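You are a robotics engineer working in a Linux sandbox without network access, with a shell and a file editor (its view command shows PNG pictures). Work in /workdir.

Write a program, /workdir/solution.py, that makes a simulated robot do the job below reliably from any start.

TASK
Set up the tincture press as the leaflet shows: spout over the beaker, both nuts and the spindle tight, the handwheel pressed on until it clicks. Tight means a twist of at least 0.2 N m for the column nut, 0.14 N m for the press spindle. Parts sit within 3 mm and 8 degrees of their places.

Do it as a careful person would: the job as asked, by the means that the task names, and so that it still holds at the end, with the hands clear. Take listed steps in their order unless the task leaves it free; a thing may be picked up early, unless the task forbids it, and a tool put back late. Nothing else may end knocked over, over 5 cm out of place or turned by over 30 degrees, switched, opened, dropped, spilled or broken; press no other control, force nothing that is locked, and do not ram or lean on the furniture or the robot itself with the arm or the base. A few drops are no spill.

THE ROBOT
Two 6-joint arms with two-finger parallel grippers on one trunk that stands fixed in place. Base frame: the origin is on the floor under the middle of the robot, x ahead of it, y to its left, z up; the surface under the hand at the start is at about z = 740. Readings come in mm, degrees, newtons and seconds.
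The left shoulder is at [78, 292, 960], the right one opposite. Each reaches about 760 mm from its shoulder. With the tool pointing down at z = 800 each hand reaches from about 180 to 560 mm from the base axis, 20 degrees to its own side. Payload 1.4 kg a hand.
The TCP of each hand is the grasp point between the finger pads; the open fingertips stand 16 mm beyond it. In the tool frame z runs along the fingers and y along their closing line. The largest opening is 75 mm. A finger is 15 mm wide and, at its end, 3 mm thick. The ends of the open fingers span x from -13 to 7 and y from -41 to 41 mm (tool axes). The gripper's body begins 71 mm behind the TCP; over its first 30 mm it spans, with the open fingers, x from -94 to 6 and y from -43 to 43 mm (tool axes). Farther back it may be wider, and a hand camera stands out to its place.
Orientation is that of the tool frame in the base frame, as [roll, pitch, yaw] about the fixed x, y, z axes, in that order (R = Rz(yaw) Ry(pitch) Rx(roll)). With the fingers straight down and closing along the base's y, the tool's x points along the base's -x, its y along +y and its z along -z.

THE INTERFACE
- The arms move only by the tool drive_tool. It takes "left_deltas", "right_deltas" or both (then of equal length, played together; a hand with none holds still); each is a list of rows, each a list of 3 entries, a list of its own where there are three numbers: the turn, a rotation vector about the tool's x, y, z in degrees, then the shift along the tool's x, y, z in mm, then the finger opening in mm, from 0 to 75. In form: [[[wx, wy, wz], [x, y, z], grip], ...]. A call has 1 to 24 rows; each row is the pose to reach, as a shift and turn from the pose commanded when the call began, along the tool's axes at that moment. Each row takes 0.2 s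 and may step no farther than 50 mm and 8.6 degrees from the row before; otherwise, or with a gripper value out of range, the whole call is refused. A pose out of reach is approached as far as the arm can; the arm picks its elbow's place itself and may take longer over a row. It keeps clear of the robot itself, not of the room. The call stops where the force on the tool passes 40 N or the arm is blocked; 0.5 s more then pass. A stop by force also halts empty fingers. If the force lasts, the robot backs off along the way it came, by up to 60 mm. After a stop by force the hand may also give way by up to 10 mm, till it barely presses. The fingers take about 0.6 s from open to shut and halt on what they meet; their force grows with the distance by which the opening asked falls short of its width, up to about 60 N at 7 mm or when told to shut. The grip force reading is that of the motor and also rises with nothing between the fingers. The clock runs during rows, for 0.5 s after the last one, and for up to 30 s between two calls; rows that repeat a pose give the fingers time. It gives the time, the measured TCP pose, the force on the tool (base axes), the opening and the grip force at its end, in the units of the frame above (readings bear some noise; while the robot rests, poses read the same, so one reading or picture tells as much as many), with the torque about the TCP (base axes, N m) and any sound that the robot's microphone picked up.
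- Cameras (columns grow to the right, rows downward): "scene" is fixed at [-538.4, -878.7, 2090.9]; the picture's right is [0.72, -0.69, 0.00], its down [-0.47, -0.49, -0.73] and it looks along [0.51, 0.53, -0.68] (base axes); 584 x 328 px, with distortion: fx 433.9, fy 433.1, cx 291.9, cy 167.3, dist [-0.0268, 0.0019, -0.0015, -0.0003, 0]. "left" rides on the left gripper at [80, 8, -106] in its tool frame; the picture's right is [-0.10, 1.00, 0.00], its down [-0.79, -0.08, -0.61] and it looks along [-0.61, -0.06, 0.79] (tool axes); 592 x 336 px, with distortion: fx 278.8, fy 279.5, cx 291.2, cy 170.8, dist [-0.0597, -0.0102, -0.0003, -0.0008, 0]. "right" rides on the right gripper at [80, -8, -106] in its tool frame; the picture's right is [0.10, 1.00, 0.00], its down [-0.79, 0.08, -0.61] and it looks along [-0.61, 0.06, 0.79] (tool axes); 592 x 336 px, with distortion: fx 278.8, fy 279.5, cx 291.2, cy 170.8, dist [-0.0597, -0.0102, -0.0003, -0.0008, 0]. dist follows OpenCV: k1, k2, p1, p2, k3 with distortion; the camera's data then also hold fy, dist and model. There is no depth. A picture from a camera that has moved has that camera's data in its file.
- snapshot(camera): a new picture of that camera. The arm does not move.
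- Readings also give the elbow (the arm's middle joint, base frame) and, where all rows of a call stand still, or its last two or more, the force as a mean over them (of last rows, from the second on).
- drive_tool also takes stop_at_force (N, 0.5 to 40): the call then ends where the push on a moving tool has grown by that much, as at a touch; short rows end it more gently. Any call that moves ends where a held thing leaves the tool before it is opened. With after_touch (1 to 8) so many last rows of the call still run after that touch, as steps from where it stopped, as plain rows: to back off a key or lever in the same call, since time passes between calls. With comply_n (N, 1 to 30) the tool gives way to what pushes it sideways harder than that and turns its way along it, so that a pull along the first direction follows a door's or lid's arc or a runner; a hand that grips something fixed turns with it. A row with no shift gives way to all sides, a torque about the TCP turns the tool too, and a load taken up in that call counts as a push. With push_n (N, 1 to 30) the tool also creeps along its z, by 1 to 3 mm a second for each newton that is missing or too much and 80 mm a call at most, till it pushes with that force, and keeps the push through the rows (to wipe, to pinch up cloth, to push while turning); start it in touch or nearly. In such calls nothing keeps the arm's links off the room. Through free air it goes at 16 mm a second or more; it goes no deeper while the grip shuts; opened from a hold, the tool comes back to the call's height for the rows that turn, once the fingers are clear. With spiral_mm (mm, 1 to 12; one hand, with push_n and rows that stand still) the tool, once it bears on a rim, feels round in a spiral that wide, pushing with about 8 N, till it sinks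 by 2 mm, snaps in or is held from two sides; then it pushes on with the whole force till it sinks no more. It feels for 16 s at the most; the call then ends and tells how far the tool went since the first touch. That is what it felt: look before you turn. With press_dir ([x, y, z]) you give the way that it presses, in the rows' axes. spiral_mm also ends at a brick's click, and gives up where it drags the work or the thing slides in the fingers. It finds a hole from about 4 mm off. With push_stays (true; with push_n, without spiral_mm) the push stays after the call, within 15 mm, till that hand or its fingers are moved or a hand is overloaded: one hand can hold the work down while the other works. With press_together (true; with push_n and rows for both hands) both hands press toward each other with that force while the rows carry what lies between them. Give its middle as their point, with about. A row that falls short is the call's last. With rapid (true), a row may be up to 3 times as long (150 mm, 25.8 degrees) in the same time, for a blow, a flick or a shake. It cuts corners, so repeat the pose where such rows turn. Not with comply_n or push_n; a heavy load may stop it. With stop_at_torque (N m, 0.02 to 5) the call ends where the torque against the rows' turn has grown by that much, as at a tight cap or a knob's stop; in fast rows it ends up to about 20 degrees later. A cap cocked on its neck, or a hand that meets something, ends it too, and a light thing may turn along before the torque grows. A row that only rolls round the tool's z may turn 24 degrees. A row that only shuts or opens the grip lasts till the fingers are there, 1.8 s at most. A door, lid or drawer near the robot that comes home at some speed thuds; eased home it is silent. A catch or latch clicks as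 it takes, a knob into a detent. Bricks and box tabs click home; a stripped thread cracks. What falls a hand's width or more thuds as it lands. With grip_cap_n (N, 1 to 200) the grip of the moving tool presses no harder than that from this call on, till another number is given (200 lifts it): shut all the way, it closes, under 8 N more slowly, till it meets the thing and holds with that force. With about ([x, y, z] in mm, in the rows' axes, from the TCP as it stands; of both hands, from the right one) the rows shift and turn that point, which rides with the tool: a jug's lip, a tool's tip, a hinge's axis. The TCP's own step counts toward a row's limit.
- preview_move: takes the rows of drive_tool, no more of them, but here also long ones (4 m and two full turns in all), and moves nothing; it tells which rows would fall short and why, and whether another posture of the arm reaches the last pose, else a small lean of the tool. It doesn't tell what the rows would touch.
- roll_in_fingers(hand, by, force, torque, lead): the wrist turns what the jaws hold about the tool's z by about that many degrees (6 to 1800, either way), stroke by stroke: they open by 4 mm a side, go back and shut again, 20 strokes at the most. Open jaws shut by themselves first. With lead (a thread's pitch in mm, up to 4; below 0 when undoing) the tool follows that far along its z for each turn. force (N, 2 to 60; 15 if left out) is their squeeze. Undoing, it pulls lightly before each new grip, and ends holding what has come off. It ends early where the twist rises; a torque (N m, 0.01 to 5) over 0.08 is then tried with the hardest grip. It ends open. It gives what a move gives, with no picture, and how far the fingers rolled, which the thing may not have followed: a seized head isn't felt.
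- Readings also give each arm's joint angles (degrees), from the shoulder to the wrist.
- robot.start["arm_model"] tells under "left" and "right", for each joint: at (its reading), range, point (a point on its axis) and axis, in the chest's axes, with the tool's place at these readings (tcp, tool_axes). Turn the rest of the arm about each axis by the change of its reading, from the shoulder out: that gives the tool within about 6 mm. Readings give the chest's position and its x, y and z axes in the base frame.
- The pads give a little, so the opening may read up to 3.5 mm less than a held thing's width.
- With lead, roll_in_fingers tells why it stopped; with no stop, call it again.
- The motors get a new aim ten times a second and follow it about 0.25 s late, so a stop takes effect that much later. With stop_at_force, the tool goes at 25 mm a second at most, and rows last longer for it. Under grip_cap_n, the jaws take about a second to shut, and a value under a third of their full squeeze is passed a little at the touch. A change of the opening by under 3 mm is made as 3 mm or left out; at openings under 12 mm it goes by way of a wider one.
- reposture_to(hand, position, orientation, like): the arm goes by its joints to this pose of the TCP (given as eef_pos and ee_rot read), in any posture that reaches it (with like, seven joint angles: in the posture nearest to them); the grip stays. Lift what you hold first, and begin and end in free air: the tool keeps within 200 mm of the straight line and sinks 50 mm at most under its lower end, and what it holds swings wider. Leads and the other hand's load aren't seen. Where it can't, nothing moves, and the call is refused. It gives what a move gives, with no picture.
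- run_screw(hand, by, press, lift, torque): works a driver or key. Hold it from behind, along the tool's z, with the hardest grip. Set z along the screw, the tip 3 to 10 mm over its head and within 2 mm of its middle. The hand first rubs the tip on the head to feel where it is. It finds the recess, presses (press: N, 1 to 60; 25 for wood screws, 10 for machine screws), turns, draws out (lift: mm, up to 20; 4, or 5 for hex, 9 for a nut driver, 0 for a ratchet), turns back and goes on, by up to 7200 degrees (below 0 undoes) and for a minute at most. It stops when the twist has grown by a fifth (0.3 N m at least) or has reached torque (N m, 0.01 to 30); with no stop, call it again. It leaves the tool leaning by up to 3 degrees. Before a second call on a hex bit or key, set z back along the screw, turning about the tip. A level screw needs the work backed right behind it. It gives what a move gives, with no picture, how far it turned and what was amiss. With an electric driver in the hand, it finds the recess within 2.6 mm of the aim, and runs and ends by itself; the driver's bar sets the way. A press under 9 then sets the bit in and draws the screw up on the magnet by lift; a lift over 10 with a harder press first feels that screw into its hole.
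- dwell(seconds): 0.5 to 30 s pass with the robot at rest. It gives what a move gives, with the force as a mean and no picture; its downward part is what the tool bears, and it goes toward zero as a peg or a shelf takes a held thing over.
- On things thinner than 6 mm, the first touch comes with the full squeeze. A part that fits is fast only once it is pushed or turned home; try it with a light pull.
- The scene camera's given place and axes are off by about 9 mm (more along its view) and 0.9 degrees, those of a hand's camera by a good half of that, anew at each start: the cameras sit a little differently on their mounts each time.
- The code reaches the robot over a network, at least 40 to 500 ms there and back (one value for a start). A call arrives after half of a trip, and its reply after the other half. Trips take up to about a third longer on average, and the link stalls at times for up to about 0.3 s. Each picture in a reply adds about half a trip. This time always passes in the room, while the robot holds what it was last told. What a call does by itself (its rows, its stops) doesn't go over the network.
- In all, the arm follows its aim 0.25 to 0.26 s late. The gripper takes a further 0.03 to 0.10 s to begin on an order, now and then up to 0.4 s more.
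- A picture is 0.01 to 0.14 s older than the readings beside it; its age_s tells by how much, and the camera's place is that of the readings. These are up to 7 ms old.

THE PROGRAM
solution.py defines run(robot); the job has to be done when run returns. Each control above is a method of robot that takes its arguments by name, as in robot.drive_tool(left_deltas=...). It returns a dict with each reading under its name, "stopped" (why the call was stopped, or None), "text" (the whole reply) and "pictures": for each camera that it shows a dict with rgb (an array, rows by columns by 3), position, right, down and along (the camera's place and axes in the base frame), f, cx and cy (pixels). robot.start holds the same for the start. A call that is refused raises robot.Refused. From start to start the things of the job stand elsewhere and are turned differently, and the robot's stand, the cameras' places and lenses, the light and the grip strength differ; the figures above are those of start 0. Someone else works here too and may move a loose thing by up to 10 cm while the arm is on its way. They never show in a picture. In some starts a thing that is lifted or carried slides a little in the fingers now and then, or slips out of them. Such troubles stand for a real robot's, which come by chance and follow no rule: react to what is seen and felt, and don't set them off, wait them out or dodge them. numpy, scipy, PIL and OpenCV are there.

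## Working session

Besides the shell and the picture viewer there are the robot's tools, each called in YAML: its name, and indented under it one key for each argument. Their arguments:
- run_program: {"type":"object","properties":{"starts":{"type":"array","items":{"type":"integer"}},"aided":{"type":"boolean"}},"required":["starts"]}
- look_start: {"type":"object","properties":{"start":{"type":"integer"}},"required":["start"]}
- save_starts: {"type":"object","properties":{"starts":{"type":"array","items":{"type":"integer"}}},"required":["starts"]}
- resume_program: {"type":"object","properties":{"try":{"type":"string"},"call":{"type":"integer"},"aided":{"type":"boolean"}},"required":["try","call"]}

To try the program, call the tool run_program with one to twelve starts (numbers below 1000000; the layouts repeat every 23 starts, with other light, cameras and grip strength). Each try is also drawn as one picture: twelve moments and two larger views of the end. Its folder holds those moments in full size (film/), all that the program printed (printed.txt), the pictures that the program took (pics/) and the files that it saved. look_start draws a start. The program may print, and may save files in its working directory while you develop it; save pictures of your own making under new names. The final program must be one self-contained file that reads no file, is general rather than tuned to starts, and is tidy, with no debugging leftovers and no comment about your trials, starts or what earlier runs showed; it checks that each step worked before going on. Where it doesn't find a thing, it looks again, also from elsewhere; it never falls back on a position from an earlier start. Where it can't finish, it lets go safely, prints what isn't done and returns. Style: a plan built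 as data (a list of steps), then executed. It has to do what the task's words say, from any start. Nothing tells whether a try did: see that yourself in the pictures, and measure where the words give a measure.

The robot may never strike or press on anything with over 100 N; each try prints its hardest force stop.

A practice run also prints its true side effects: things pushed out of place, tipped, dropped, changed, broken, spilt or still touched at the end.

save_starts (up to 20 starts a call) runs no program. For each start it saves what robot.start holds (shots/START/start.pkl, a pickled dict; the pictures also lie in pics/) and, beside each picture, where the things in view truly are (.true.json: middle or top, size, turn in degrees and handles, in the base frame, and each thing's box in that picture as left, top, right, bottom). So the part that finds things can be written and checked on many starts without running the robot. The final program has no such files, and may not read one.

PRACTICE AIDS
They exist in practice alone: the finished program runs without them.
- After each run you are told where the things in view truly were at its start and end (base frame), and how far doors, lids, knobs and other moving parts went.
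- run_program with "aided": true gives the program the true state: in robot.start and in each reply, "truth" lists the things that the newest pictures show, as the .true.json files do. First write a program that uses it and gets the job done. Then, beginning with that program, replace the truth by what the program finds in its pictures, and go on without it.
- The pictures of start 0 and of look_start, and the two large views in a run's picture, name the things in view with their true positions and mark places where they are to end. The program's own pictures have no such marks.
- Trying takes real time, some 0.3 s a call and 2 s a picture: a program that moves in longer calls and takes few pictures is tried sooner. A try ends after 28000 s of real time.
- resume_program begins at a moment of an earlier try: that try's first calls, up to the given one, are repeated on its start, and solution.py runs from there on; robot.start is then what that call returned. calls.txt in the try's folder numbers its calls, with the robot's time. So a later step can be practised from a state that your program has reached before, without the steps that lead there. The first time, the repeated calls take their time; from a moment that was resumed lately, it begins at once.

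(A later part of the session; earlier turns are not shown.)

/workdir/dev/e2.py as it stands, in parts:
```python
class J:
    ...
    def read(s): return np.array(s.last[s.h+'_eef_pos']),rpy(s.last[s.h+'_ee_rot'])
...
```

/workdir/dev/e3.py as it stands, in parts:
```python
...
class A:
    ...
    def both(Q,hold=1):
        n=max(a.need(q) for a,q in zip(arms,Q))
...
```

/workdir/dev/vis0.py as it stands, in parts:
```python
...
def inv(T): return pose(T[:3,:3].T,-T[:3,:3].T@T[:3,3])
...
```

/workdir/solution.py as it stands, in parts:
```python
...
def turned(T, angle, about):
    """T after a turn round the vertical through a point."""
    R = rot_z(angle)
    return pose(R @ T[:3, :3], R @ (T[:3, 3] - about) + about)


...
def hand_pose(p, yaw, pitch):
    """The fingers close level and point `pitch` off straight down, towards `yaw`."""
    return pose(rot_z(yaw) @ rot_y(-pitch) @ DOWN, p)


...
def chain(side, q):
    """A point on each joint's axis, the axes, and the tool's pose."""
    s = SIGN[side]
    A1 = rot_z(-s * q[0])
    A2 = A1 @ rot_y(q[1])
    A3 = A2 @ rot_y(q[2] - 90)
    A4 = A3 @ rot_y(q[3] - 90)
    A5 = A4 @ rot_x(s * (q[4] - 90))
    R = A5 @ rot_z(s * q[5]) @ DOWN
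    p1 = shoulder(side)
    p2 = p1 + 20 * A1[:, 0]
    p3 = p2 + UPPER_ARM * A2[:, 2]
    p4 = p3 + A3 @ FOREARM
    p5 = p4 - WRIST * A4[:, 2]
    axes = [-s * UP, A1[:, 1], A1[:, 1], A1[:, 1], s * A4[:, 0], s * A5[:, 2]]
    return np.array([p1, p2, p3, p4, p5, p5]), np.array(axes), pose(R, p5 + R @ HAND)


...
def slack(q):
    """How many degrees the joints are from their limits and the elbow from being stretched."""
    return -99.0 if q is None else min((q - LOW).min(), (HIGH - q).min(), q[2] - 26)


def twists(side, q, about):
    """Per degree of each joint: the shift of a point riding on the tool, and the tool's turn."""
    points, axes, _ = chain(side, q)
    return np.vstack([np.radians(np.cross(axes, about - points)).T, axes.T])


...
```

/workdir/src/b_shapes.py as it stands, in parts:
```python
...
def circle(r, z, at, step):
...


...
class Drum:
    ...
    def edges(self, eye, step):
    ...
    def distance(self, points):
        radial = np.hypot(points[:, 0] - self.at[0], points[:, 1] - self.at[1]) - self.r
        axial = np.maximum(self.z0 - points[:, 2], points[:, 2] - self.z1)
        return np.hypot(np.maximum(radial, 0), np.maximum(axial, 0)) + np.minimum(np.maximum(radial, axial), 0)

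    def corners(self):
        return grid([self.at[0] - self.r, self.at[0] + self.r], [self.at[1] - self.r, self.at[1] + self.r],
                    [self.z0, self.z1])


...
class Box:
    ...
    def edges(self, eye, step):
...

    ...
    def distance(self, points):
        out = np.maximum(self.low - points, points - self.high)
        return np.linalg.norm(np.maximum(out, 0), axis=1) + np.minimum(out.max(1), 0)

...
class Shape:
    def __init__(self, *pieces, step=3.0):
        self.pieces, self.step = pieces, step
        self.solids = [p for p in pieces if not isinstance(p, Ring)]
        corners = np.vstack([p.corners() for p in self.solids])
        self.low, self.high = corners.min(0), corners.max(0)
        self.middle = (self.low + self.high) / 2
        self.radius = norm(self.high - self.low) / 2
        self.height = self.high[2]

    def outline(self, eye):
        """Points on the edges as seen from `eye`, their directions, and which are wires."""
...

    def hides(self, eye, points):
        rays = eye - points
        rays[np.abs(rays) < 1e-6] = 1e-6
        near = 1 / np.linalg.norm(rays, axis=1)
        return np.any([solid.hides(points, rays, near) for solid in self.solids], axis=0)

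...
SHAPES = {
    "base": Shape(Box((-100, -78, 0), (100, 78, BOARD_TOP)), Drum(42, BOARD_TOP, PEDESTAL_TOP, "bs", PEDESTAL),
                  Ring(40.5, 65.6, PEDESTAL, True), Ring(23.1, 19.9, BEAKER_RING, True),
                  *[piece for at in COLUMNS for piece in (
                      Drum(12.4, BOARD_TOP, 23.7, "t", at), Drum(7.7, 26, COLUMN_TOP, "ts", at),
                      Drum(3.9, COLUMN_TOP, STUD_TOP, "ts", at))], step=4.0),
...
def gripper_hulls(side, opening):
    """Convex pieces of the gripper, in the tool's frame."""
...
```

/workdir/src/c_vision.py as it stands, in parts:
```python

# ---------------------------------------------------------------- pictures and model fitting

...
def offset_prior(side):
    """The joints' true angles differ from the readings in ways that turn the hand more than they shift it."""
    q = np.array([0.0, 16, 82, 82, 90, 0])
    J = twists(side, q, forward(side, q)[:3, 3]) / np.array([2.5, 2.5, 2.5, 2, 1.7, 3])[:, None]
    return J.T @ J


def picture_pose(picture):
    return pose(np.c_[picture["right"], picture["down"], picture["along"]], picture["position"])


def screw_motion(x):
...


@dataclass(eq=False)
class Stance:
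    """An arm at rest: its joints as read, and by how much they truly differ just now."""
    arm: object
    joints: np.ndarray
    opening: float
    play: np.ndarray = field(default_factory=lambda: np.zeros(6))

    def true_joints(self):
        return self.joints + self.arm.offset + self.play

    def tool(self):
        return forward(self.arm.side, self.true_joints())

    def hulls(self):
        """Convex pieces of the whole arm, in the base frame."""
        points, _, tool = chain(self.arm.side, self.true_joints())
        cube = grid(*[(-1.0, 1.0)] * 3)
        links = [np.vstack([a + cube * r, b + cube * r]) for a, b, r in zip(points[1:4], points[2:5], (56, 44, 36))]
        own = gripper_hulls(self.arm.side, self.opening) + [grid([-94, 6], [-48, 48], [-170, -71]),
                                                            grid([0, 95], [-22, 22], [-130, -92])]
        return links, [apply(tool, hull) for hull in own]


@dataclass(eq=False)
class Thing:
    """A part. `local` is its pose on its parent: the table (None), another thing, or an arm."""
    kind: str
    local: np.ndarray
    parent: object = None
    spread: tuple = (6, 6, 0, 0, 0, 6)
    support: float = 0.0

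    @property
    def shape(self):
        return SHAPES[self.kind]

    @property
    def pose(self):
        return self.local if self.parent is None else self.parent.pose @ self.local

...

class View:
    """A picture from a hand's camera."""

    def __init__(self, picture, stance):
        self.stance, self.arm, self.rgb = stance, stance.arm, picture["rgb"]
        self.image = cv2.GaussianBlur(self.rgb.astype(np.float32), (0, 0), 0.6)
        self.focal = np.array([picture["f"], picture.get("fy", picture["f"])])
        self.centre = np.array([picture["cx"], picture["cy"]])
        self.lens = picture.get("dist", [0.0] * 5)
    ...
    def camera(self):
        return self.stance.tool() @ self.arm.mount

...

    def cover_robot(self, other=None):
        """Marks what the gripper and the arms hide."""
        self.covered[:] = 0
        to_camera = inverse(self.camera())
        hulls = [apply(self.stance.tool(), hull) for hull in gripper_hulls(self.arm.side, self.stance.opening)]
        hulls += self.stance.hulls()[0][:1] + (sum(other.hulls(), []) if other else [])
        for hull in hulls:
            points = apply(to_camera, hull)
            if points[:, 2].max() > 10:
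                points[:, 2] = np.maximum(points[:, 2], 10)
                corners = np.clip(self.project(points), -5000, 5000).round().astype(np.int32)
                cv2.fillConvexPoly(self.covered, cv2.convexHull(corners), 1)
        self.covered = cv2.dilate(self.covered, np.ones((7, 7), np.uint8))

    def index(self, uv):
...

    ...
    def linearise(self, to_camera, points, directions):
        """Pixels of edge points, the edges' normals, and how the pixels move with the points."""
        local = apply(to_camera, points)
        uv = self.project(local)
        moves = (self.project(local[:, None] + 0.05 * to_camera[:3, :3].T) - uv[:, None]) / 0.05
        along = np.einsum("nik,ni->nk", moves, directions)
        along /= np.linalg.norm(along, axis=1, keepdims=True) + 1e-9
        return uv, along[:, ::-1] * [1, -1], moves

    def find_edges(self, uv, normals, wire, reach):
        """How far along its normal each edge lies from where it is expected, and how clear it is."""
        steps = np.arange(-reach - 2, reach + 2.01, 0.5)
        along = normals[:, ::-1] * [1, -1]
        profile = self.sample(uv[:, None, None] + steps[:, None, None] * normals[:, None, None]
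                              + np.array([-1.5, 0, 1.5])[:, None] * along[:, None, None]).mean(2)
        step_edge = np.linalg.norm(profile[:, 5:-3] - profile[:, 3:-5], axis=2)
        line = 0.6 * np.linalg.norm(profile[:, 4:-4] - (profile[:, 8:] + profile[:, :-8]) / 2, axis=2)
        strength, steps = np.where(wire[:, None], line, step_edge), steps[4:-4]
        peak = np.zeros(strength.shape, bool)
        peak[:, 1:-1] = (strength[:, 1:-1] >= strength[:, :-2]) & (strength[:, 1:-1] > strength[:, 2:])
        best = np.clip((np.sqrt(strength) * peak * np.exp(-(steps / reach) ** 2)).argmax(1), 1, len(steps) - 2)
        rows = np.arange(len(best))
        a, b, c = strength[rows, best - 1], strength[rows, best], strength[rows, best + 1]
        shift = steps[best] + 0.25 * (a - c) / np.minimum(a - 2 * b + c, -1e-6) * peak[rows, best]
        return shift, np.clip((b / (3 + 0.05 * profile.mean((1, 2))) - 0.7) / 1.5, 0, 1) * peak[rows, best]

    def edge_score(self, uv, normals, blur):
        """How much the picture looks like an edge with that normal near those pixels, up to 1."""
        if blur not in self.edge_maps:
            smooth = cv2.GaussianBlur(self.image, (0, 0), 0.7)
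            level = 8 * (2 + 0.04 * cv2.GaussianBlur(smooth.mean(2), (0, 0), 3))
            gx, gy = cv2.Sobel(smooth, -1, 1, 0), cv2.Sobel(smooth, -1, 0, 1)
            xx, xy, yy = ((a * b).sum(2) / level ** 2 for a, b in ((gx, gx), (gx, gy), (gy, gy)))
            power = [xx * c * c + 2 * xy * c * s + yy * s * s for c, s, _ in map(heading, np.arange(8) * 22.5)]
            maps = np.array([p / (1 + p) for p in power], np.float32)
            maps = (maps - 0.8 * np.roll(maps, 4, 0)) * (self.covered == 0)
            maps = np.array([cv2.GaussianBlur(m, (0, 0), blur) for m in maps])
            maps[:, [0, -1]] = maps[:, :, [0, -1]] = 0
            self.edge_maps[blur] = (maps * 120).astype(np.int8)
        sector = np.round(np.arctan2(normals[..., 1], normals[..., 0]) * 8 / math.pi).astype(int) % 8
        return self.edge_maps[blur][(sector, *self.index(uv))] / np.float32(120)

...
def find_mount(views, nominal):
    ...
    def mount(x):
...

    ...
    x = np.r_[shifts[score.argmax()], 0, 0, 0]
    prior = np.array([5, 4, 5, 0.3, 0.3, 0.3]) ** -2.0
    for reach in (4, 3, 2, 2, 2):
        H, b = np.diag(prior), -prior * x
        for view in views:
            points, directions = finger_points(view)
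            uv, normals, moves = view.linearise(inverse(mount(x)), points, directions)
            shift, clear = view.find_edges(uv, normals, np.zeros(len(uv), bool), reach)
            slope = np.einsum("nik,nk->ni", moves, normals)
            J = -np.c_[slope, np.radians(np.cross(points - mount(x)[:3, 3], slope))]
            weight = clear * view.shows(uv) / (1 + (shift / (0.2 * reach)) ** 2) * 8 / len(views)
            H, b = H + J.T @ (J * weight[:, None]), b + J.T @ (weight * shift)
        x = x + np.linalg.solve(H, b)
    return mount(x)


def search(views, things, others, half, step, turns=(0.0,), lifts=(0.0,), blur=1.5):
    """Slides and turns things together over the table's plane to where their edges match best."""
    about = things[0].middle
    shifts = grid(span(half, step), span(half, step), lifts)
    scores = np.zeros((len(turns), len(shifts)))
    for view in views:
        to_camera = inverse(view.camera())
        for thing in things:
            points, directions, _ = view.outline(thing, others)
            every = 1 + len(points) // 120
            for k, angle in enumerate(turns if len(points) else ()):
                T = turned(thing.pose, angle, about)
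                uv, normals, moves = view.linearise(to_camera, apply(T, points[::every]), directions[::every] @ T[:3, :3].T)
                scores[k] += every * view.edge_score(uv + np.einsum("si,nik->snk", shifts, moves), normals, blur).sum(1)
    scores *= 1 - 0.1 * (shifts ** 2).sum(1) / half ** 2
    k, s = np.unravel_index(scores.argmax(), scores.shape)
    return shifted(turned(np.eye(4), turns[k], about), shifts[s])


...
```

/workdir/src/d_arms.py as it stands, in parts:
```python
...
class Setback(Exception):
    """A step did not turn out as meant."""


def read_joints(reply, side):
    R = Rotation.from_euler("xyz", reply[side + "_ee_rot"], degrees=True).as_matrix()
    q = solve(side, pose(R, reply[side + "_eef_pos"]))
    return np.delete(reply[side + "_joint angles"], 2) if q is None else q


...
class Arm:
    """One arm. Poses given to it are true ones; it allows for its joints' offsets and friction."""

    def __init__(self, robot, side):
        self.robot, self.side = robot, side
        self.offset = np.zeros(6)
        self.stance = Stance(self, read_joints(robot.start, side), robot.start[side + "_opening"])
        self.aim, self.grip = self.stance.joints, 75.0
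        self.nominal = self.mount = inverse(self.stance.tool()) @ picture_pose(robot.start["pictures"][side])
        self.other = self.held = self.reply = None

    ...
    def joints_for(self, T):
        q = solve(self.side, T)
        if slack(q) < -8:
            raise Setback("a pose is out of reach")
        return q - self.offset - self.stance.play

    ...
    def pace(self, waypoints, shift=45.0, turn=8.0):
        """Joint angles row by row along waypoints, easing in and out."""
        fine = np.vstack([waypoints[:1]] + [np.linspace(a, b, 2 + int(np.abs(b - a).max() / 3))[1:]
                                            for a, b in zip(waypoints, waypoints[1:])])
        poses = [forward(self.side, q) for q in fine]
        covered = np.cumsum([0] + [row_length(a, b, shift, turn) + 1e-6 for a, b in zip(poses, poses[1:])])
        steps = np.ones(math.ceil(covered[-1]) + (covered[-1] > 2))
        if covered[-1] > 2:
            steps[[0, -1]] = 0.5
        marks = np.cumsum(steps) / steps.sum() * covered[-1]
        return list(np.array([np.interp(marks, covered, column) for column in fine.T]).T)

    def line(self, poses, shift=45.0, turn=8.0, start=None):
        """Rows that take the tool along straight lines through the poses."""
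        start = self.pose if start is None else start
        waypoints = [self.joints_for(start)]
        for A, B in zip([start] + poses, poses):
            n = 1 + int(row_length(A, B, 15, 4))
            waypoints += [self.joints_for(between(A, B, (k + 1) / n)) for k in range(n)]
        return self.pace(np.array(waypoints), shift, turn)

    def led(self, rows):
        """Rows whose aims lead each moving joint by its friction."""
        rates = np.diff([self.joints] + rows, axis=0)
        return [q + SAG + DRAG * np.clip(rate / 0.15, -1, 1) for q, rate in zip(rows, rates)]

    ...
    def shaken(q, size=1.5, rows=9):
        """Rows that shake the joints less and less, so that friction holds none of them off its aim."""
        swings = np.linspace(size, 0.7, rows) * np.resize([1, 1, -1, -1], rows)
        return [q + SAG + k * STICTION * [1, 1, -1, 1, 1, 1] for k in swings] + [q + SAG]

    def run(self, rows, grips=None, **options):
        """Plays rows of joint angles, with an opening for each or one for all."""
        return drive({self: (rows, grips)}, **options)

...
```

View /workdir/tmp/a.png

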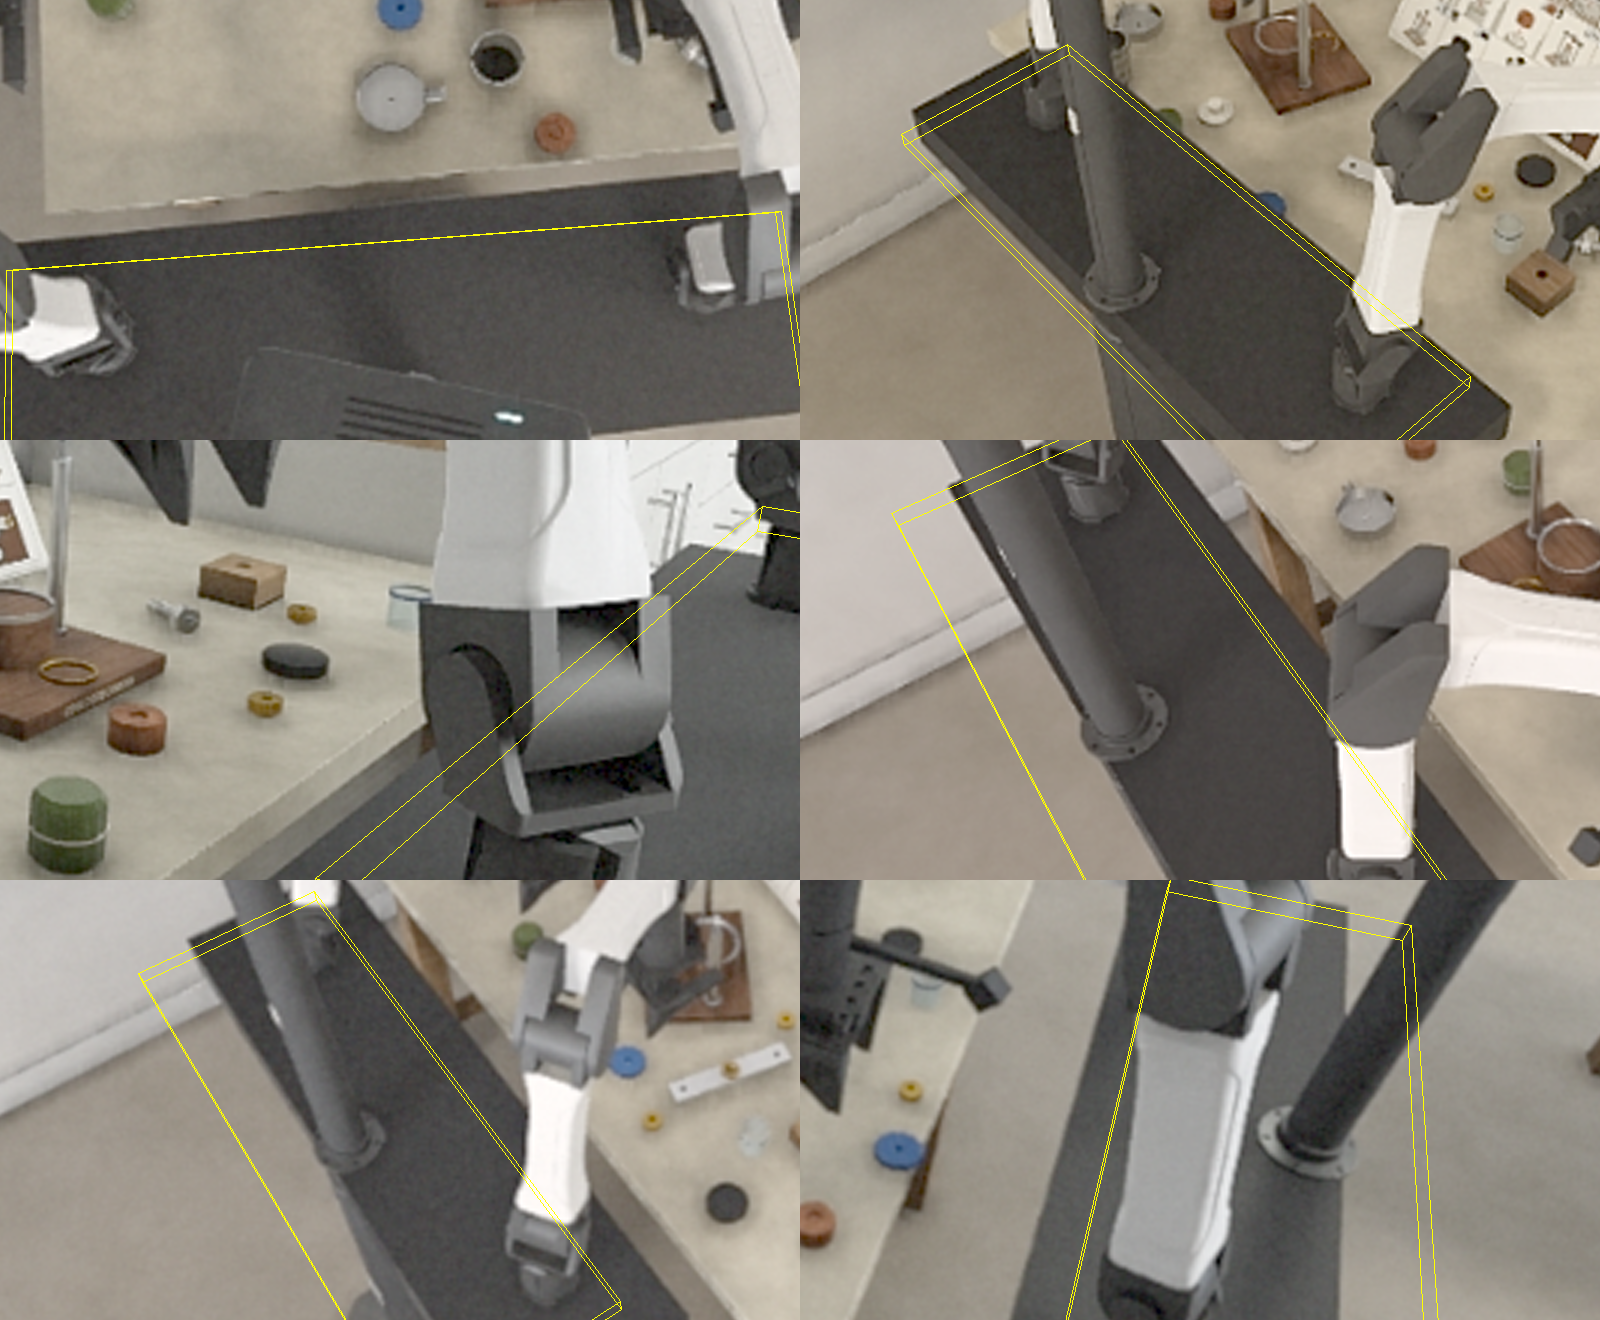

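```bash
cd /workdir && mkdir -p old && cp -r src old/src1 && cp dev/exp.py dev/off.py old/ && cat > src/a_geometry.py <<'E'
import functools
import itertools
import math
from dataclasses import dataclass, field

import cv2
import numpy as np
from scipy.linalg import block_diag
from scipy.optimize import linear_sum_assignment
from scipy.spatial.transform import Rotation

# ---------------------------------------------------------------- geometry (mm, degrees)

TABLE = 740.0
UP = np.array([0.0, 0.0, 1.0])
DOWN = np.diag([-1.0, 1.0, -1.0])


def spin(axis, angle):
    """The turn round a coordinate axis. Like most helpers here, it also takes arrays."""
    a, i, j = np.radians(angle), (axis + 1) % 3, (axis + 2) % 3
    R = np.zeros(a.shape + (3, 3))
    R[..., axis, axis] = 1
    R[..., i, i] = R[..., j, j] = np.cos(a)
    R[..., j, i], R[..., i, j] = np.sin(a), -np.sin(a)
    return R


rot_x, rot_y, rot_z = (functools.partial(spin, axis) for axis in range(3))


def rot(vector):
    return cv2.Rodrigues(np.radians(np.asarray(vector, float)))[0]


def rotvec(R):
    return Rotation.from_matrix(R).as_rotvec(degrees=True)


def pose(R=np.eye(3), p=np.zeros(3)):
    T = np.zeros(np.broadcast_shapes(R.shape[:-2], np.shape(p)[:-1]) + (4, 4))
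    T[..., :3, :3], T[..., :3, 3], T[..., 3, 3] = R, p, 1
    return T


def inverse(T):
    return np.linalg.inv(T)


def apply(T, points):
    if np.ndim(points) == 1:
        return T[..., :3, :3] @ points + T[..., :3, 3]
    return points @ np.swapaxes(T[..., :3, :3], -1, -2) + T[..., None, :3, 3]


def shifted(T, by):
    return pose(T[..., :3, :3], T[..., :3, 3] + by)


def raised(T, by):
    return shifted(T, np.multiply.outer(by, UP))


def turned(T, angle, about):
    """T after a turn round the vertical through a point."""
    R = rot_z(angle)
    return pose(R, about - R @ about) @ T


def between(A, B, t):
    return pose(A[:3, :3] @ rot(rotvec(A[:3, :3].T @ B[:3, :3]) * t), A[:3, 3] * (1 - t) + B[:3, 3] * t)


def on_table(x, y, yaw=0.0):
    return pose(rot_z(yaw), [x, y, TABLE])


def hand_pose(p, yaw, pitch):
    """The fingers close level and point `pitch` off straight down, towards `yaw`."""
    return pose(rot_z(yaw) @ rot_y(np.negative(pitch)) @ DOWN, p)


def wrap(angle, period=360.0):
    return (angle + period / 2) % period - period / 2


def bearing(v):
    return np.degrees(np.arctan2(v[..., 1], v[..., 0]))


def heading(angle):
    return rot_z(angle)[..., 0]


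def yaw_of(T):
    return bearing(T[..., :3, 0])


def tilt_of(T):
    return np.degrees(np.arccos(np.clip(T[..., 2, 2], -1, 1)))


def norm(v):
    return np.sqrt(np.square(v).sum(-1))


def unit(v):
    return v / (norm(v)[..., None] + 1e-9)


def grid(*axes):
    return np.stack(np.meshgrid(*axes, indexing="ij"), -1).reshape(-1, len(axes))


def span(half, step):
    n = int(half / step + 1e-6)
    return np.arange(-n, n + 1) * step


# ---------------------------------------------------------------- arm kinematics

SIGN = {"left": 1, "right": -1}
LOW = np.array([-148.0, -88, 2, -88, 2, -118])
HIGH = np.array([173.0, 118, 175, 88, 178, 118])
UPPER_ARM, FOREARM, WRIST = 264.0, np.array([245.0, 0, 60]), 74.0
HAND = np.array([44.0, 0, 166.3])


def shoulder(side):
    return np.array([60.0, 300.0 * SIGN[side], 960.0])


def chain(side, q):
    """A point on each joint's axis, the axes, and the tool's pose."""
    s = SIGN[side]
    A1 = rot_z(-s * q[..., 0])
    A2 = A1 @ rot_y(q[..., 1])
    A3 = A2 @ rot_y(q[..., 2] - 90)
    A4 = A3 @ rot_y(q[..., 3] - 90)
    A5 = A4 @ rot_x(s * (q[..., 4] - 90))
    R = A5 @ rot_z(s * q[..., 5]) @ DOWN
    p2 = shoulder(side) + 20 * A1[..., 0]
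    p3 = p2 + UPPER_ARM * A2[..., 2]
    p4 = p3 + A3 @ FOREARM
    p5 = p4 - WRIST * A4[..., 2]
    axes = [-s * A1[..., 2], A1[..., 1], A1[..., 1], A1[..., 1], s * A4[..., 0], s * A5[..., 2]]
    return np.stack([p2 - 20 * A1[..., 0], p2, p3, p4, p5, p5], -2), np.stack(axes, -2), pose(R, p5 + R @ HAND)


def forward(side, q):
    return chain(side, q)[2]


def solve(side, T):
    """The joint angles for a tool pose. Where it is too far away, the elbow comes out stretched."""
    s = SIGN[side]
    w = T[..., :3, 3] - T[..., :3, :3] @ HAND - shoulder(side)
    azimuth = bearing(w)
    M = rot_z(-azimuth) @ T[..., :3, :3] @ DOWN
    lean = np.arctan2(M[..., 0, 2], M[..., 2, 2])
    swing = np.arcsin(np.clip(-M[..., 1, 2], -1, 1))
    roll = np.arctan2(M[..., 1, 0], M[..., 1, 1])
    r, z = norm(w[..., :2]) - 20 + WRIST * np.sin(lean), w[..., 2] + WRIST * np.cos(lean)
    fore = norm(FOREARM)
    bend = np.arccos(np.clip((r * r + z * z - UPPER_ARM ** 2 - fore ** 2) / (2 * UPPER_ARM * fore), -1, 1))
    q2 = np.degrees(np.arctan2(r, z) - np.arctan2(fore * np.sin(bend), UPPER_ARM + fore * np.cos(bend)))
    q3 = np.degrees(bend + math.atan2(FOREARM[2], FOREARM[0]))
    return np.stack([-s * azimuth, q2, q3, np.degrees(lean) + 180 - q2 - q3,
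                     90 + s * np.degrees(swing), s * np.degrees(roll)], -1)


def slack(q):
    """How many degrees the joints are from their limits and the elbow from being stretched."""
    return np.minimum(np.minimum(q - LOW, HIGH - q).min(-1), 0.6 * (q[..., 2] - 24))


def twists(side, q, about):
    """Per degree of each joint: the shift of a point riding on the tool, and the tool's turn."""
    points, axes, _ = chain(side, q)
    return np.vstack([np.radians(np.cross(axes, about - points)).T, axes.T])


E
python - <<'E'
import re
s=open('/workdir/src/b_shapes.py').read()
s=s.replace("""        radial = np.hypot(points[:, 0] - self.at[0], points[:, 1] - self.at[1]) - self.r
""","""        radial = norm(points[:, :2] - self.at) - self.r
        if self.hollow:
            radial = np.abs(radial + 0.7) - 0.7
""")
s=s.replace("""        self.height = self.high[2]
""","""        self.height = self.high[2]
        self.skin = np.vstack([points for solid in self.solids for points in solid.skin()])
""")
s=s.replace("""    def corners(self):
        return grid([self.at[0]""","""    def skin(self):
        return [circle(self.r, z, self.at, 8)[0] for z in np.linspace(self.z0, self.z1, 2 + int((self.z1 - self.z0) / 20))]

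    def corners(self):
        return grid([self.at[0]""")
s=s.replace("""    def corners(self):
        return grid(*zip""","""    def skin(self):
        return [self.corners()] + [points for points, _ in Box(self.low, self.high).edges(None, 10)]

    def corners(self):
        return grid(*zip""")
s=s.replace("np.linalg.norm(rays, axis=1)","norm(rays)").replace("np.linalg.norm(np.maximum(out, 0), axis=1)","norm(np.maximum(out, 0))")
s=s.rstrip()+'''


@functools.lru_cache(maxsize=None)
def gripper_balls(side, opening):
    """The gripper as balls (x, y, z, radius in the tool's frame), with a margin that grows away from the tips."""
    points = np.vstack([np.linspace(a, b, 2 + int(norm(a - b) / 5)) for hull in gripper_hulls(side, opening)[:4]
                        for a, b in itertools.combinations(hull, 2)])
    cells = np.floor(points / np.where(points[:, 2:] > -12, [6, 3, 6], [13, 9, 13]))
    points = points[np.unique(cells, axis=0, return_index=True)[1]]
    fingers = np.c_[points, np.interp(-points[:, 2], [0, 60], [0, 6])]
    body = np.c_[grid([-70, -44, -18], [-20, 20], [-96]), np.full(6, 32)]
    return np.vstack([fingers, body, [[-44, 0, -135, 50], [-44, 0, -170, 48], [30, 0, -122, 24], [58, 0, -120, 24],
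                                      [87, 8 * SIGN[side], -115, 34]]])


def arm_balls(side, q, opening):
    """Middles and radii of balls that cover an arm, for each of the postures."""
    points, _, tool = chain(side, q)
    hand = gripper_balls(side, round(opening))
    links = [np.linspace(points[..., k, :], points[..., k + 1, :], n, axis=-2) for k, n in ((1, 6), (2, 7), (3, 2))]
    radii = np.r_[0, np.full(5, 60), np.full(7, 52), np.full(2, 48), hand[:, 3]]
    return np.concatenate(links + [apply(tool, hand[:, :3])], -2), radii


PLATFORM = Shape(Box((-80, -450, 850), (162, 450, 895)))
'''
open('/workdir/src/b_shapes.py','w').write(s)

s=open('/workdir/src/c_vision.py').read()
a=s.index('PLAY = ');b=s.index('def picture_pose')
s=s[:a]+s[b:]
s=s.replace("pictures and model fitting","pictures")
a=s.index('@dataclass(eq=False)\nclass Stance');b=s.index('class View')
s=s[:a]+'''@dataclass(eq=False)
class Stance:
    """An arm at rest: its joints as read, and by how much they truly differ just now."""
    arm: object
    joints: np.ndarray
    opening: float
    play: np.ndarray = field(default_factory=lambda: np.zeros(6))

    def nudge(self, step):
        self.play = self.play + step

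    def true_joints(self):
        return self.joints + self.arm.offset + self.play

    def tool(self):
        return forward(self.arm.side, self.true_joints())

    def hulls(self):
        """Convex pieces of the arm's links and of its hand, in the base frame."""
        points, _, tool = chain(self.arm.side, self.true_joints())
        cube = grid(*[(-1.0, 1.0)] * 3)
        links = [np.vstack([a + cube * r, b + cube * r]) for a, b, r in zip(points[1:4], points[2:5], (56, 44, 36))]
        own = gripper_hulls(self.arm.side, self.opening) + [grid([-94, 6], [-48, 48], [-170, -71]),
                                                            grid([0, 95], [-22, 22], [-130, -92])]
        return links, [apply(tool, hull) for hull in own]


@dataclass(eq=False)
class Mount:
    """A camera's pose on its gripper."""
    local: np.ndarray

    def nudge(self, step):
        self.local = self.local @ screw_motion(step)


@dataclass(eq=False)
class Thing:
    """A part. `local` is its pose on its parent: the table (None), another thing, or an arm."""
    kind: str
    local: np.ndarray
    parent: object = None
    support: float = 0.0

    def nudge(self, step):
        self.local = self.local @ pose(p=self.shape.middle) @ screw_motion(step) @ pose(p=-self.shape.middle)

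    @property
    def shape(self):
        return SHAPES[self.kind]

    @property
    def pose(self):
        return self.local if self.parent is None else self.parent.pose @ self.local

    @property
    def position(self):
        return self.pose[:3, 3]

    @property
    def middle(self):
        return apply(self.pose, self.shape.middle)


'''+s[b:]
s=s.replace("self.stance.tool() @ self.arm.mount","self.stance.tool() @ self.arm.mount.local")
s=s.replace("""        hulls += self.stance.hulls()[0][:1] + (sum(other.hulls(), []) if other else [])
""","""        hulls += self.stance.hulls()[0][:1] + sum(other.hulls(), [])
        hulls += [grid([100, 162], [y, y + 50], [850, 895]) for y in range(-450, 450, 50)]
""").replace("def cover_robot(self, other=None)","def cover_robot(self, other)")
s=s.replace("""        along = np.einsum("nik,ni->nk", moves, directions)
        along /= np.linalg.norm(along, axis=1, keepdims=True) + 1e-9
""","""        along = unit(np.einsum("nik,ni->nk", moves, directions))
""")
s=s.replace("np.linalg.norm(profile[:, 5:-3] - profile[:, 3:-5], axis=2)","norm(profile[:, 5:-3] - profile[:, 3:-5])").replace("np.linalg.norm(profile[:, 4:-4] - (profile[:, 8:] + profile[:, :-8]) / 2, axis=2)","norm(profile[:, 4:-4] - (profile[:, 8:] + profile[:, :-8]) / 2)")
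s=s.replace("map(heading, np.arange(8) * 22.5)","heading(np.arange(8) * 22.5).tolist()")
s=s[:s.index('def search(')].rstrip()+'\n'
open('/workdir/src/c_vision.py','w').write(s)
E
git -C /workdir status >/dev/null 2>&1 || echo nogit
rm src/d_arms.py
cat > src/d_belief.py <<'E'


# ---------------------------------------------------------------- what is known, and how well

PLAY = np.array([0.22, 0.2, 0.25, 0.3, 0.35, 0.25])
ON_TABLE = np.array([1, 1, 0.03, 0.03, 0.03, 1])


def offset_prior(side):
    """The joints' true angles differ from the readings in ways that turn the hand more than they shift it."""
    q = np.array([0.0, 16, 82, 82, 90, 0])
    J = twists(side, q, forward(side, q)[:3, 3]) / np.array([3, 3, 3, 2, 1.7, 3])[:, None]
    return inverse(J.T @ J)


def frame_twists(T, origin, about):
    """Per mm and degree along a frame's own axes: the shift of a point riding on it, and its turn."""
    R = T[:3, :3]
    return np.block([[R, np.radians(np.cross(R.T, about - origin)).T], [0 * R, R]])


class Belief:
    """A Kalman filter over the arms' errors and the things' poses, with six unknowns for each."""

    def __init__(self):
        self.keys, self.P, self.things = [], np.zeros((0, 0)), []

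    def block(self, key):
        first = 6 * self.keys.index(key)
        return slice(first, first + 6)

    def reset(self, key, spread):
        """Starts afresh on a key, with a covariance or six standard deviations."""
        self.forget(key)
        self.keys.append(key)
        self.P = block_diag(self.P, spread if np.ndim(spread) == 2 else np.diag(np.square(spread)))

    def forget(self, key):
        if key in self.keys:
            self.P = np.delete(np.delete(self.P, self.block(key), 0), self.block(key), 1)
            self.keys.remove(key)

    def loosen(self, key, spread, kept=1.0):
        block = self.block(key)
        self.P[block] *= kept
        self.P[:, block] *= kept
        self.P[block, block] += np.diag(np.square(spread))

    def follow(self, old, new):
        """The play in an arm's joints changes as it moves."""
        moved = norm(new.joints - old.joints)
        kept = math.exp(-moved / 60) * (1 - 0.3 * min(moved, 1))
        new.play = old.play * kept
        self.keys[self.keys.index(old)] = new
        self.loosen(new, PLAY * math.sqrt(1 - kept ** 2), kept)

    def put(self, thing, parent, local, spread):
        thing.parent, thing.local = parent, local
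        self.reset(thing, spread)
        if thing not in self.things:
            self.things.append(thing)

    def nudge(self, step):
        for key, part in zip(self.keys, step.reshape(-1, 6)):
            key.nudge(part)

    def influence(self, owner, about):
        """How each unknown shifts and turns a thing, a view or a stance at a point."""
        M = np.zeros((6, len(self.P)))
        if isinstance(owner, Thing):
            M[:, self.block(owner)] = frame_twists(owner.pose, owner.middle, about)
            M += self.influence(getattr(owner.parent, "stance", owner.parent), about)
        elif isinstance(owner, View):
            M[:, self.block(owner.arm.mount)] = frame_twists(owner.camera(), owner.camera()[:3, 3], about)
            M += self.influence(owner.stance, about)
        elif owner is not None:
            M[:, self.block(owner)] = M[:, self.block(owner.arm)] = twists(owner.arm.side, owner.true_joints(), about)
        return M

    def relation(self, view, thing):
        return self.influence(thing, thing.middle) - self.influence(view, thing.middle)

    def seek(self, view, thing, points, directions):
        """The likeliest change of the unknowns that brings the thing's outline near edges in the picture."""
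        M = self.relation(view, thing)[:3]
        variances, axes = np.linalg.eigh(M @ self.P @ M.T + 0.01 * np.eye(3))
        T, every = thing.pose, 1 + len(points) // 100
        uv, normals, moves = view.linearise(inverse(view.camera()), apply(T, points[::every]),
                                            directions[::every] @ T[:3, :3].T)
        sigmas = np.sqrt(variances)
        reach = 3.5 * sigmas * np.sqrt(np.square(np.einsum("nik,nk->ni", moves, normals) @ axes).mean(0))
        if reach.max() < 2:
            return np.zeros(len(self.P))
        step = max(1.0, (np.prod(np.maximum(2 * reach, 1)) / 12000) ** (1 / 3))
        trials = grid(*[span(3.5, 3.5 * step / r) for r in reach])
        shifts = (trials * sigmas) @ axes.T
        moved = uv + np.tensordot(shifts, moves, (1, 1))
        score = view.edge_score(moved, normals, 1.0 if step < 1.6 else 2.0).mean(1)
        best = shifts[(score * (1 - 0.015 * np.square(trials).sum(1))).argmax()]
        return self.P @ M.T @ (axes @ (axes.T @ best / variances))

    def match(self, views, thing, needed=0.4):
        """Lays the thing's outline on the pictures' edges. Keeps the result only where enough of it is met."""
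        thing.support = 0.0
        outlines = [(view, *view.outline(thing, self.things)) for view in views]
        view, points, directions, _ = max(outlines, key=lambda entry: len(entry[1]))
        if len(points) < 12:
            return False
        x = self.seek(view, thing, points, directions)
        self.nudge(x)
        for k, reach in enumerate((4, 3, 2, 2, 2)):
            if k in (0, 2):
                outlines = [(view, *view.outline(thing, self.things)) for view in views]
            H, b, met, total = 0 * self.P, 0 * x, 0, 0
            for view, points, directions, wire in outlines:
                if len(points) >= 8:
                    H6, b6, count = self.evidence(view, thing, points, directions, wire, reach)
                    M = self.relation(view, thing)
                    H, b, met, total = H + M.T @ H6 @ M, b + M.T @ b6, met + count, total + len(points)
            P = np.linalg.solve(np.eye(len(x)) + self.P @ H, self.P)
            step = P @ (b + H @ x) - x
            self.nudge(step)
            x += step
        thing.support = met / max(total, 20)
        if thing.support < needed:
            self.nudge(-x)
            return False
        self.P = (P + P.T) / 2
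        return True

    @staticmethod
    def evidence(view, thing, points, directions, wire, reach):
        """What a picture's edges say about a shift and turn of the thing, allowing for flaws of its model."""
        T, about, camera = thing.pose, thing.middle, view.camera()
        world = apply(T, points)
        uv, normals, moves = view.linearise(inverse(camera), world, directions @ T[:3, :3].T)
        shift, clear = view.find_edges(uv, normals, wire, reach)
        slope = np.einsum("nik,nk->ni", moves, normals)
        J = np.c_[slope, np.radians(np.cross(world - about, slope))]
        weight = clear / (1 + (shift / (0.3 * reach)) ** 2) * 3 / math.sqrt(1 + len(points) / 60)
        H, b = J.T @ (J * weight[:, None]), J.T @ (weight * shift)
        sight = about - camera[:3, 3]
        blur = 0.1 + 0.0004 * norm(sight)
        flaws = block_diag(blur ** 2 * (np.eye(3) + np.outer(sight, sight) / thing.shape.radius ** 2 / 2),
                           (40 * blur / thing.shape.radius) ** 2 * np.eye(3))
        damping = inverse(np.eye(6) + H @ flaws)
        return damping @ H, damping @ b, np.count_nonzero((clear > 0.2) & (np.abs(shift) < 1.2))
E
cat > src/e_arms.py <<'E'


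# ---------------------------------------------------------------- the arms

STICTION = np.array([0.5, 1.2, 1.05, 1.15, 0.78, 0.72])
DRAG = np.array([0.25, 0.7, 0.65, 0.7, 0.5, 0.5])
STIFFNESS = np.radians([80.0, 80, 80, 10, 10, 10])
ROWS = 24


class Setback(Exception):
    """A step did not turn out as meant."""


def read_joints(reply, side):
    R = Rotation.from_euler("xyz", reply[side + "_ee_rot"], degrees=True).as_matrix()
    return solve(side, pose(R, reply[side + "_eef_pos"]))


def row_length(A, B, shift, turn):
    angle = np.degrees(np.arccos(np.clip(((A[..., :3, :3] * B[..., :3, :3]).sum((-1, -2)) - 1) / 2, -1, 1)))
    return np.maximum(norm(A[..., :3, 3] - B[..., :3, 3]) / shift, angle / turn)


class Arm:
    """One arm. Poses given to it are true ones; it allows for its joints' offsets and friction."""

    def __init__(self, robot, side, belief):
        self.robot, self.side, self.belief = robot, side, belief
        self.offset, self.sag = np.zeros(6), np.array([0, 0.15, 0.15, 0, 0, 0])
        self.stance = Stance(self, read_joints(robot.start, side), robot.start[side + "_opening"])
        self.aim, self.grip = self.stance.joints, 75.0
        self.nominal = inverse(self.stance.tool()) @ picture_pose(robot.start["pictures"][side])
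        self.mount = Mount(self.nominal)
        self.other = self.held = None
        belief.reset(self, offset_prior(side))
        belief.reset(self.stance, PLAY)
        belief.reset(self.mount, (0.5, 0.5, 0.7, 0.3, 0.3, 0.3))

    def nudge(self, step):
        self.offset = self.offset + step

    @property
    def pose(self):
        return self.stance.tool()

    @property
    def joints(self):
        return self.stance.joints

    @property
    def opening(self):
        return self.stance.opening

    def take_in(self, reply):
        old, self.stance = self.stance, Stance(self, read_joints(reply, self.side), reply[self.side + "_opening"])
        self.belief.follow(old, self.stance)

    def joints_for(self, T):
        q = solve(self.side, T)
        if np.min(slack(q)) < -5:
            raise Setback("a pose is out of reach")
        return q - self.offset - self.stance.play

    def regain(self, q):
        """Gives the arm a known aim."""
        T = forward(self.side, q)
        self.take_in(self.robot.reposture_to(
            hand=self.side, position=T[:3, 3].tolist(),
            orientation=Rotation.from_matrix(T[:3, :3]).as_euler("xyz", degrees=True).tolist()))
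        self.aim = q

    def pace(self, waypoints, shift=45.0, turn=8.0):
        """Joint angles row by row along waypoints, easing in and out."""
        fine = np.vstack([waypoints[0]] + [np.linspace(a, b, 2 + int(np.abs(b - a).max() / 3))[1:]
                                           for a, b in zip(waypoints, waypoints[1:])])
        poses = forward(self.side, fine)
        covered = np.r_[0, np.cumsum(row_length(poses[:-1], poses[1:], shift, turn) + 1e-6)]
        steps = np.ones(math.ceil(covered[-1]) + (covered[-1] > 2))
        if covered[-1] > 2:
            steps[[0, -1]] = 0.5
        marks = np.cumsum(steps) / steps.sum() * covered[-1]
        return list(np.array([np.interp(marks, covered, column) for column in fine.T]).T)

    def line(self, poses, shift=20.0, turn=8.0):
        """Rows that take the tool along straight lines through the poses."""
        path = [self.pose]
        for B in poses:
            A, n = path[-1], 1 + int(row_length(path[-1], B, 15, 4))
            path += [between(A, B, (k + 1) / n) for k in range(n)]
        return self.pace(self.joints_for(np.array(path)), shift, turn)

    def led(self, rows):
        """Rows whose aims lead each moving joint by its friction."""
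        rates = np.diff([self.joints] + rows, axis=0)
        return [q - self.sag + DRAG * np.clip(rate / 0.15, -1, 1) for q, rate in zip(rows, rates)]

    def shaken(self, q, size=1.5, rows=10):
        """Rows that shake the joints less and less, so that friction holds none of them off its aim."""
        swings = np.linspace(size, 0.7, rows) * np.cos(np.arange(rows) * math.pi / 2)
        return [q - self.sag + k * STICTION * [1, 1, -1, 1, 1, 1] for k in np.r_[swings, 0]]

    def strain(self, about, force=(0, 0, 0), torque=(0, 0, 0)):
        """How far the aim must lie beyond the soft joints for the tool to give a force (N) and torque (N m)."""
        J = twists(self.side, self.stance.true_joints(), about)
        return (np.degrees(J[:3]).T @ force / 1000 + J[3:].T @ torque) / STIFFNESS

    def wrench(self, about):
        """The force and torque that the tool gives, from how far the joints lag."""
        J = twists(self.side, self.stance.true_joints(), about)
        return np.linalg.solve(np.vstack([np.degrees(J[:3]) / 1000, J[3:]]).T,
                               (self.aim + self.sag - self.joints) * STIFFNESS)

    def run(self, rows, grips=None, **options):
        """Plays rows of joint angles, with an opening for each or one for all."""
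        return drive({self: (rows, grips)}, **options)

    def glide(self, *poses, speed=20.0, grip=None):
        rows = self.led(self.line(poses, speed))
        return self.run(rows + rows[-1:], grip)

    def settle(self, *poses, speed=20.0, size=1.5, grip=None):
        """Goes to a pose in free air as exactly as the arm can."""
        rows = self.line(poses, speed)
        self.run(self.led(rows) + self.shaken(rows[-1], size), grip)
        self.sag = self.sag + 0.4 * np.clip(self.joints - rows[-1], -0.4, 0.4)

    def jaws(self, opening, rows=4, **options):
        return self.run([self.aim] * rows, opening, **options)

    def look(self):
        picture = self.robot.snapshot(camera=self.side)["pictures"][self.side]
        self.stance.joints = solve(self.side, picture_pose(picture) @ inverse(self.nominal))
        view = View(picture, self.stance)
        view.cover_robot(self.other.stance)
        return view


def drive(moves, **options):
    """Plays rows for one arm or both. Returns the replies' text."""
    plans = {}
    for arm, (rows, grips) in moves.items():
        grips = np.broadcast_to(arm.grip if grips is None else grips, len(rows))
        plan, last = [], arm.aim
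        for q, grip in zip(rows, grips):
            q = np.clip(q, LOW + 0.3, HIGH - 0.3)
            n = max(1, math.ceil(row_length(forward(arm.side, last), forward(arm.side, q), 49, 8.5)))
            n += n > 1
            plan += [(last + (q - last) * (k + 1) / n, float(np.clip(grip, 0, 75))) for k in range(n)]
            last = q
        plans[arm] = plan
    count = max(map(len, plans.values()))
    text = ""
    for first in range(0, count, ROWS):
        deltas = {}
        for arm, plan in plans.items():
            part = (plan + plan[-1:] * (count - len(plan)))[first:first + ROWS]
            back = inverse(forward(arm.side, arm.aim))
            steps = [(back @ forward(arm.side, q), grip) for q, grip in part]
            deltas[arm.side + "_deltas"] = [[rotvec(D[:3, :3]).tolist(), D[:3, 3].tolist(), grip] for D, grip in steps]
            arm.aim, arm.grip = part[-1]
        reply = arm.robot.drive_tool(**deltas, **options)
        text += reply["text"]
        for arm in plans:
            arm.take_in(reply)
        if reply["stopped"]:
            for arm in plans:
                arm.aim = arm.joints
            raise Setback(reply["stopped"])
    return text
E
cat runs/011_start6/calls.txt | sed -n '1,6p;40,46p' | cut -c1-250
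```

```text
nogit
1 0.9 s reposture_to
2 1.9 s reposture_to
3 3.8 s drive_tool
4 4.0 s snapshot
5 4.2 s snapshot
6 6.6 s drive_tool
40 83.5 s drive_tool
41 85.5 s drive_tool
42 85.7 s snapshot
43 89.6 s drive_tool
44 89.8 s snapshot
45 92.2 s drive_tool
46 93.9 s drive_tool
```

```bash
cd /workdir && wc -l src/*.py && cat src/[a-e]_*.py > tmp/all.py && python -c "
exec(open('tmp/all.py').read())
q=np.array([10.,20,80,60,100,15]);T=forward('right',q);print(solve('right',T),slack(q),gripper_balls('left',50).shape,[ (k,len(s.skin)) for k,s in SHAPES.items()])
print(arm_balls('left',np.array([q,q]),50)[0].shape)
"
```

```text
  182 src/a_geometry.py
  200 src/b_shapes.py
  228 src/c_vision.py
  147 src/d_belief.py
  170 src/e_arms.py
  927 total
[ 10.  20.  80.  60. 100.  15.] 28.0 (260, 4) [('base', 564), ('beaker', 60), ('pan', 119), ('plate', 40), ('basket', 110), ('herb', 72), ('piston', 60), ('block', 51), ('bar', 116), ('nut', 40), ('spindle', 80), ('wheel', 64), ('rest', 68)]
(2, 275, 3)
```

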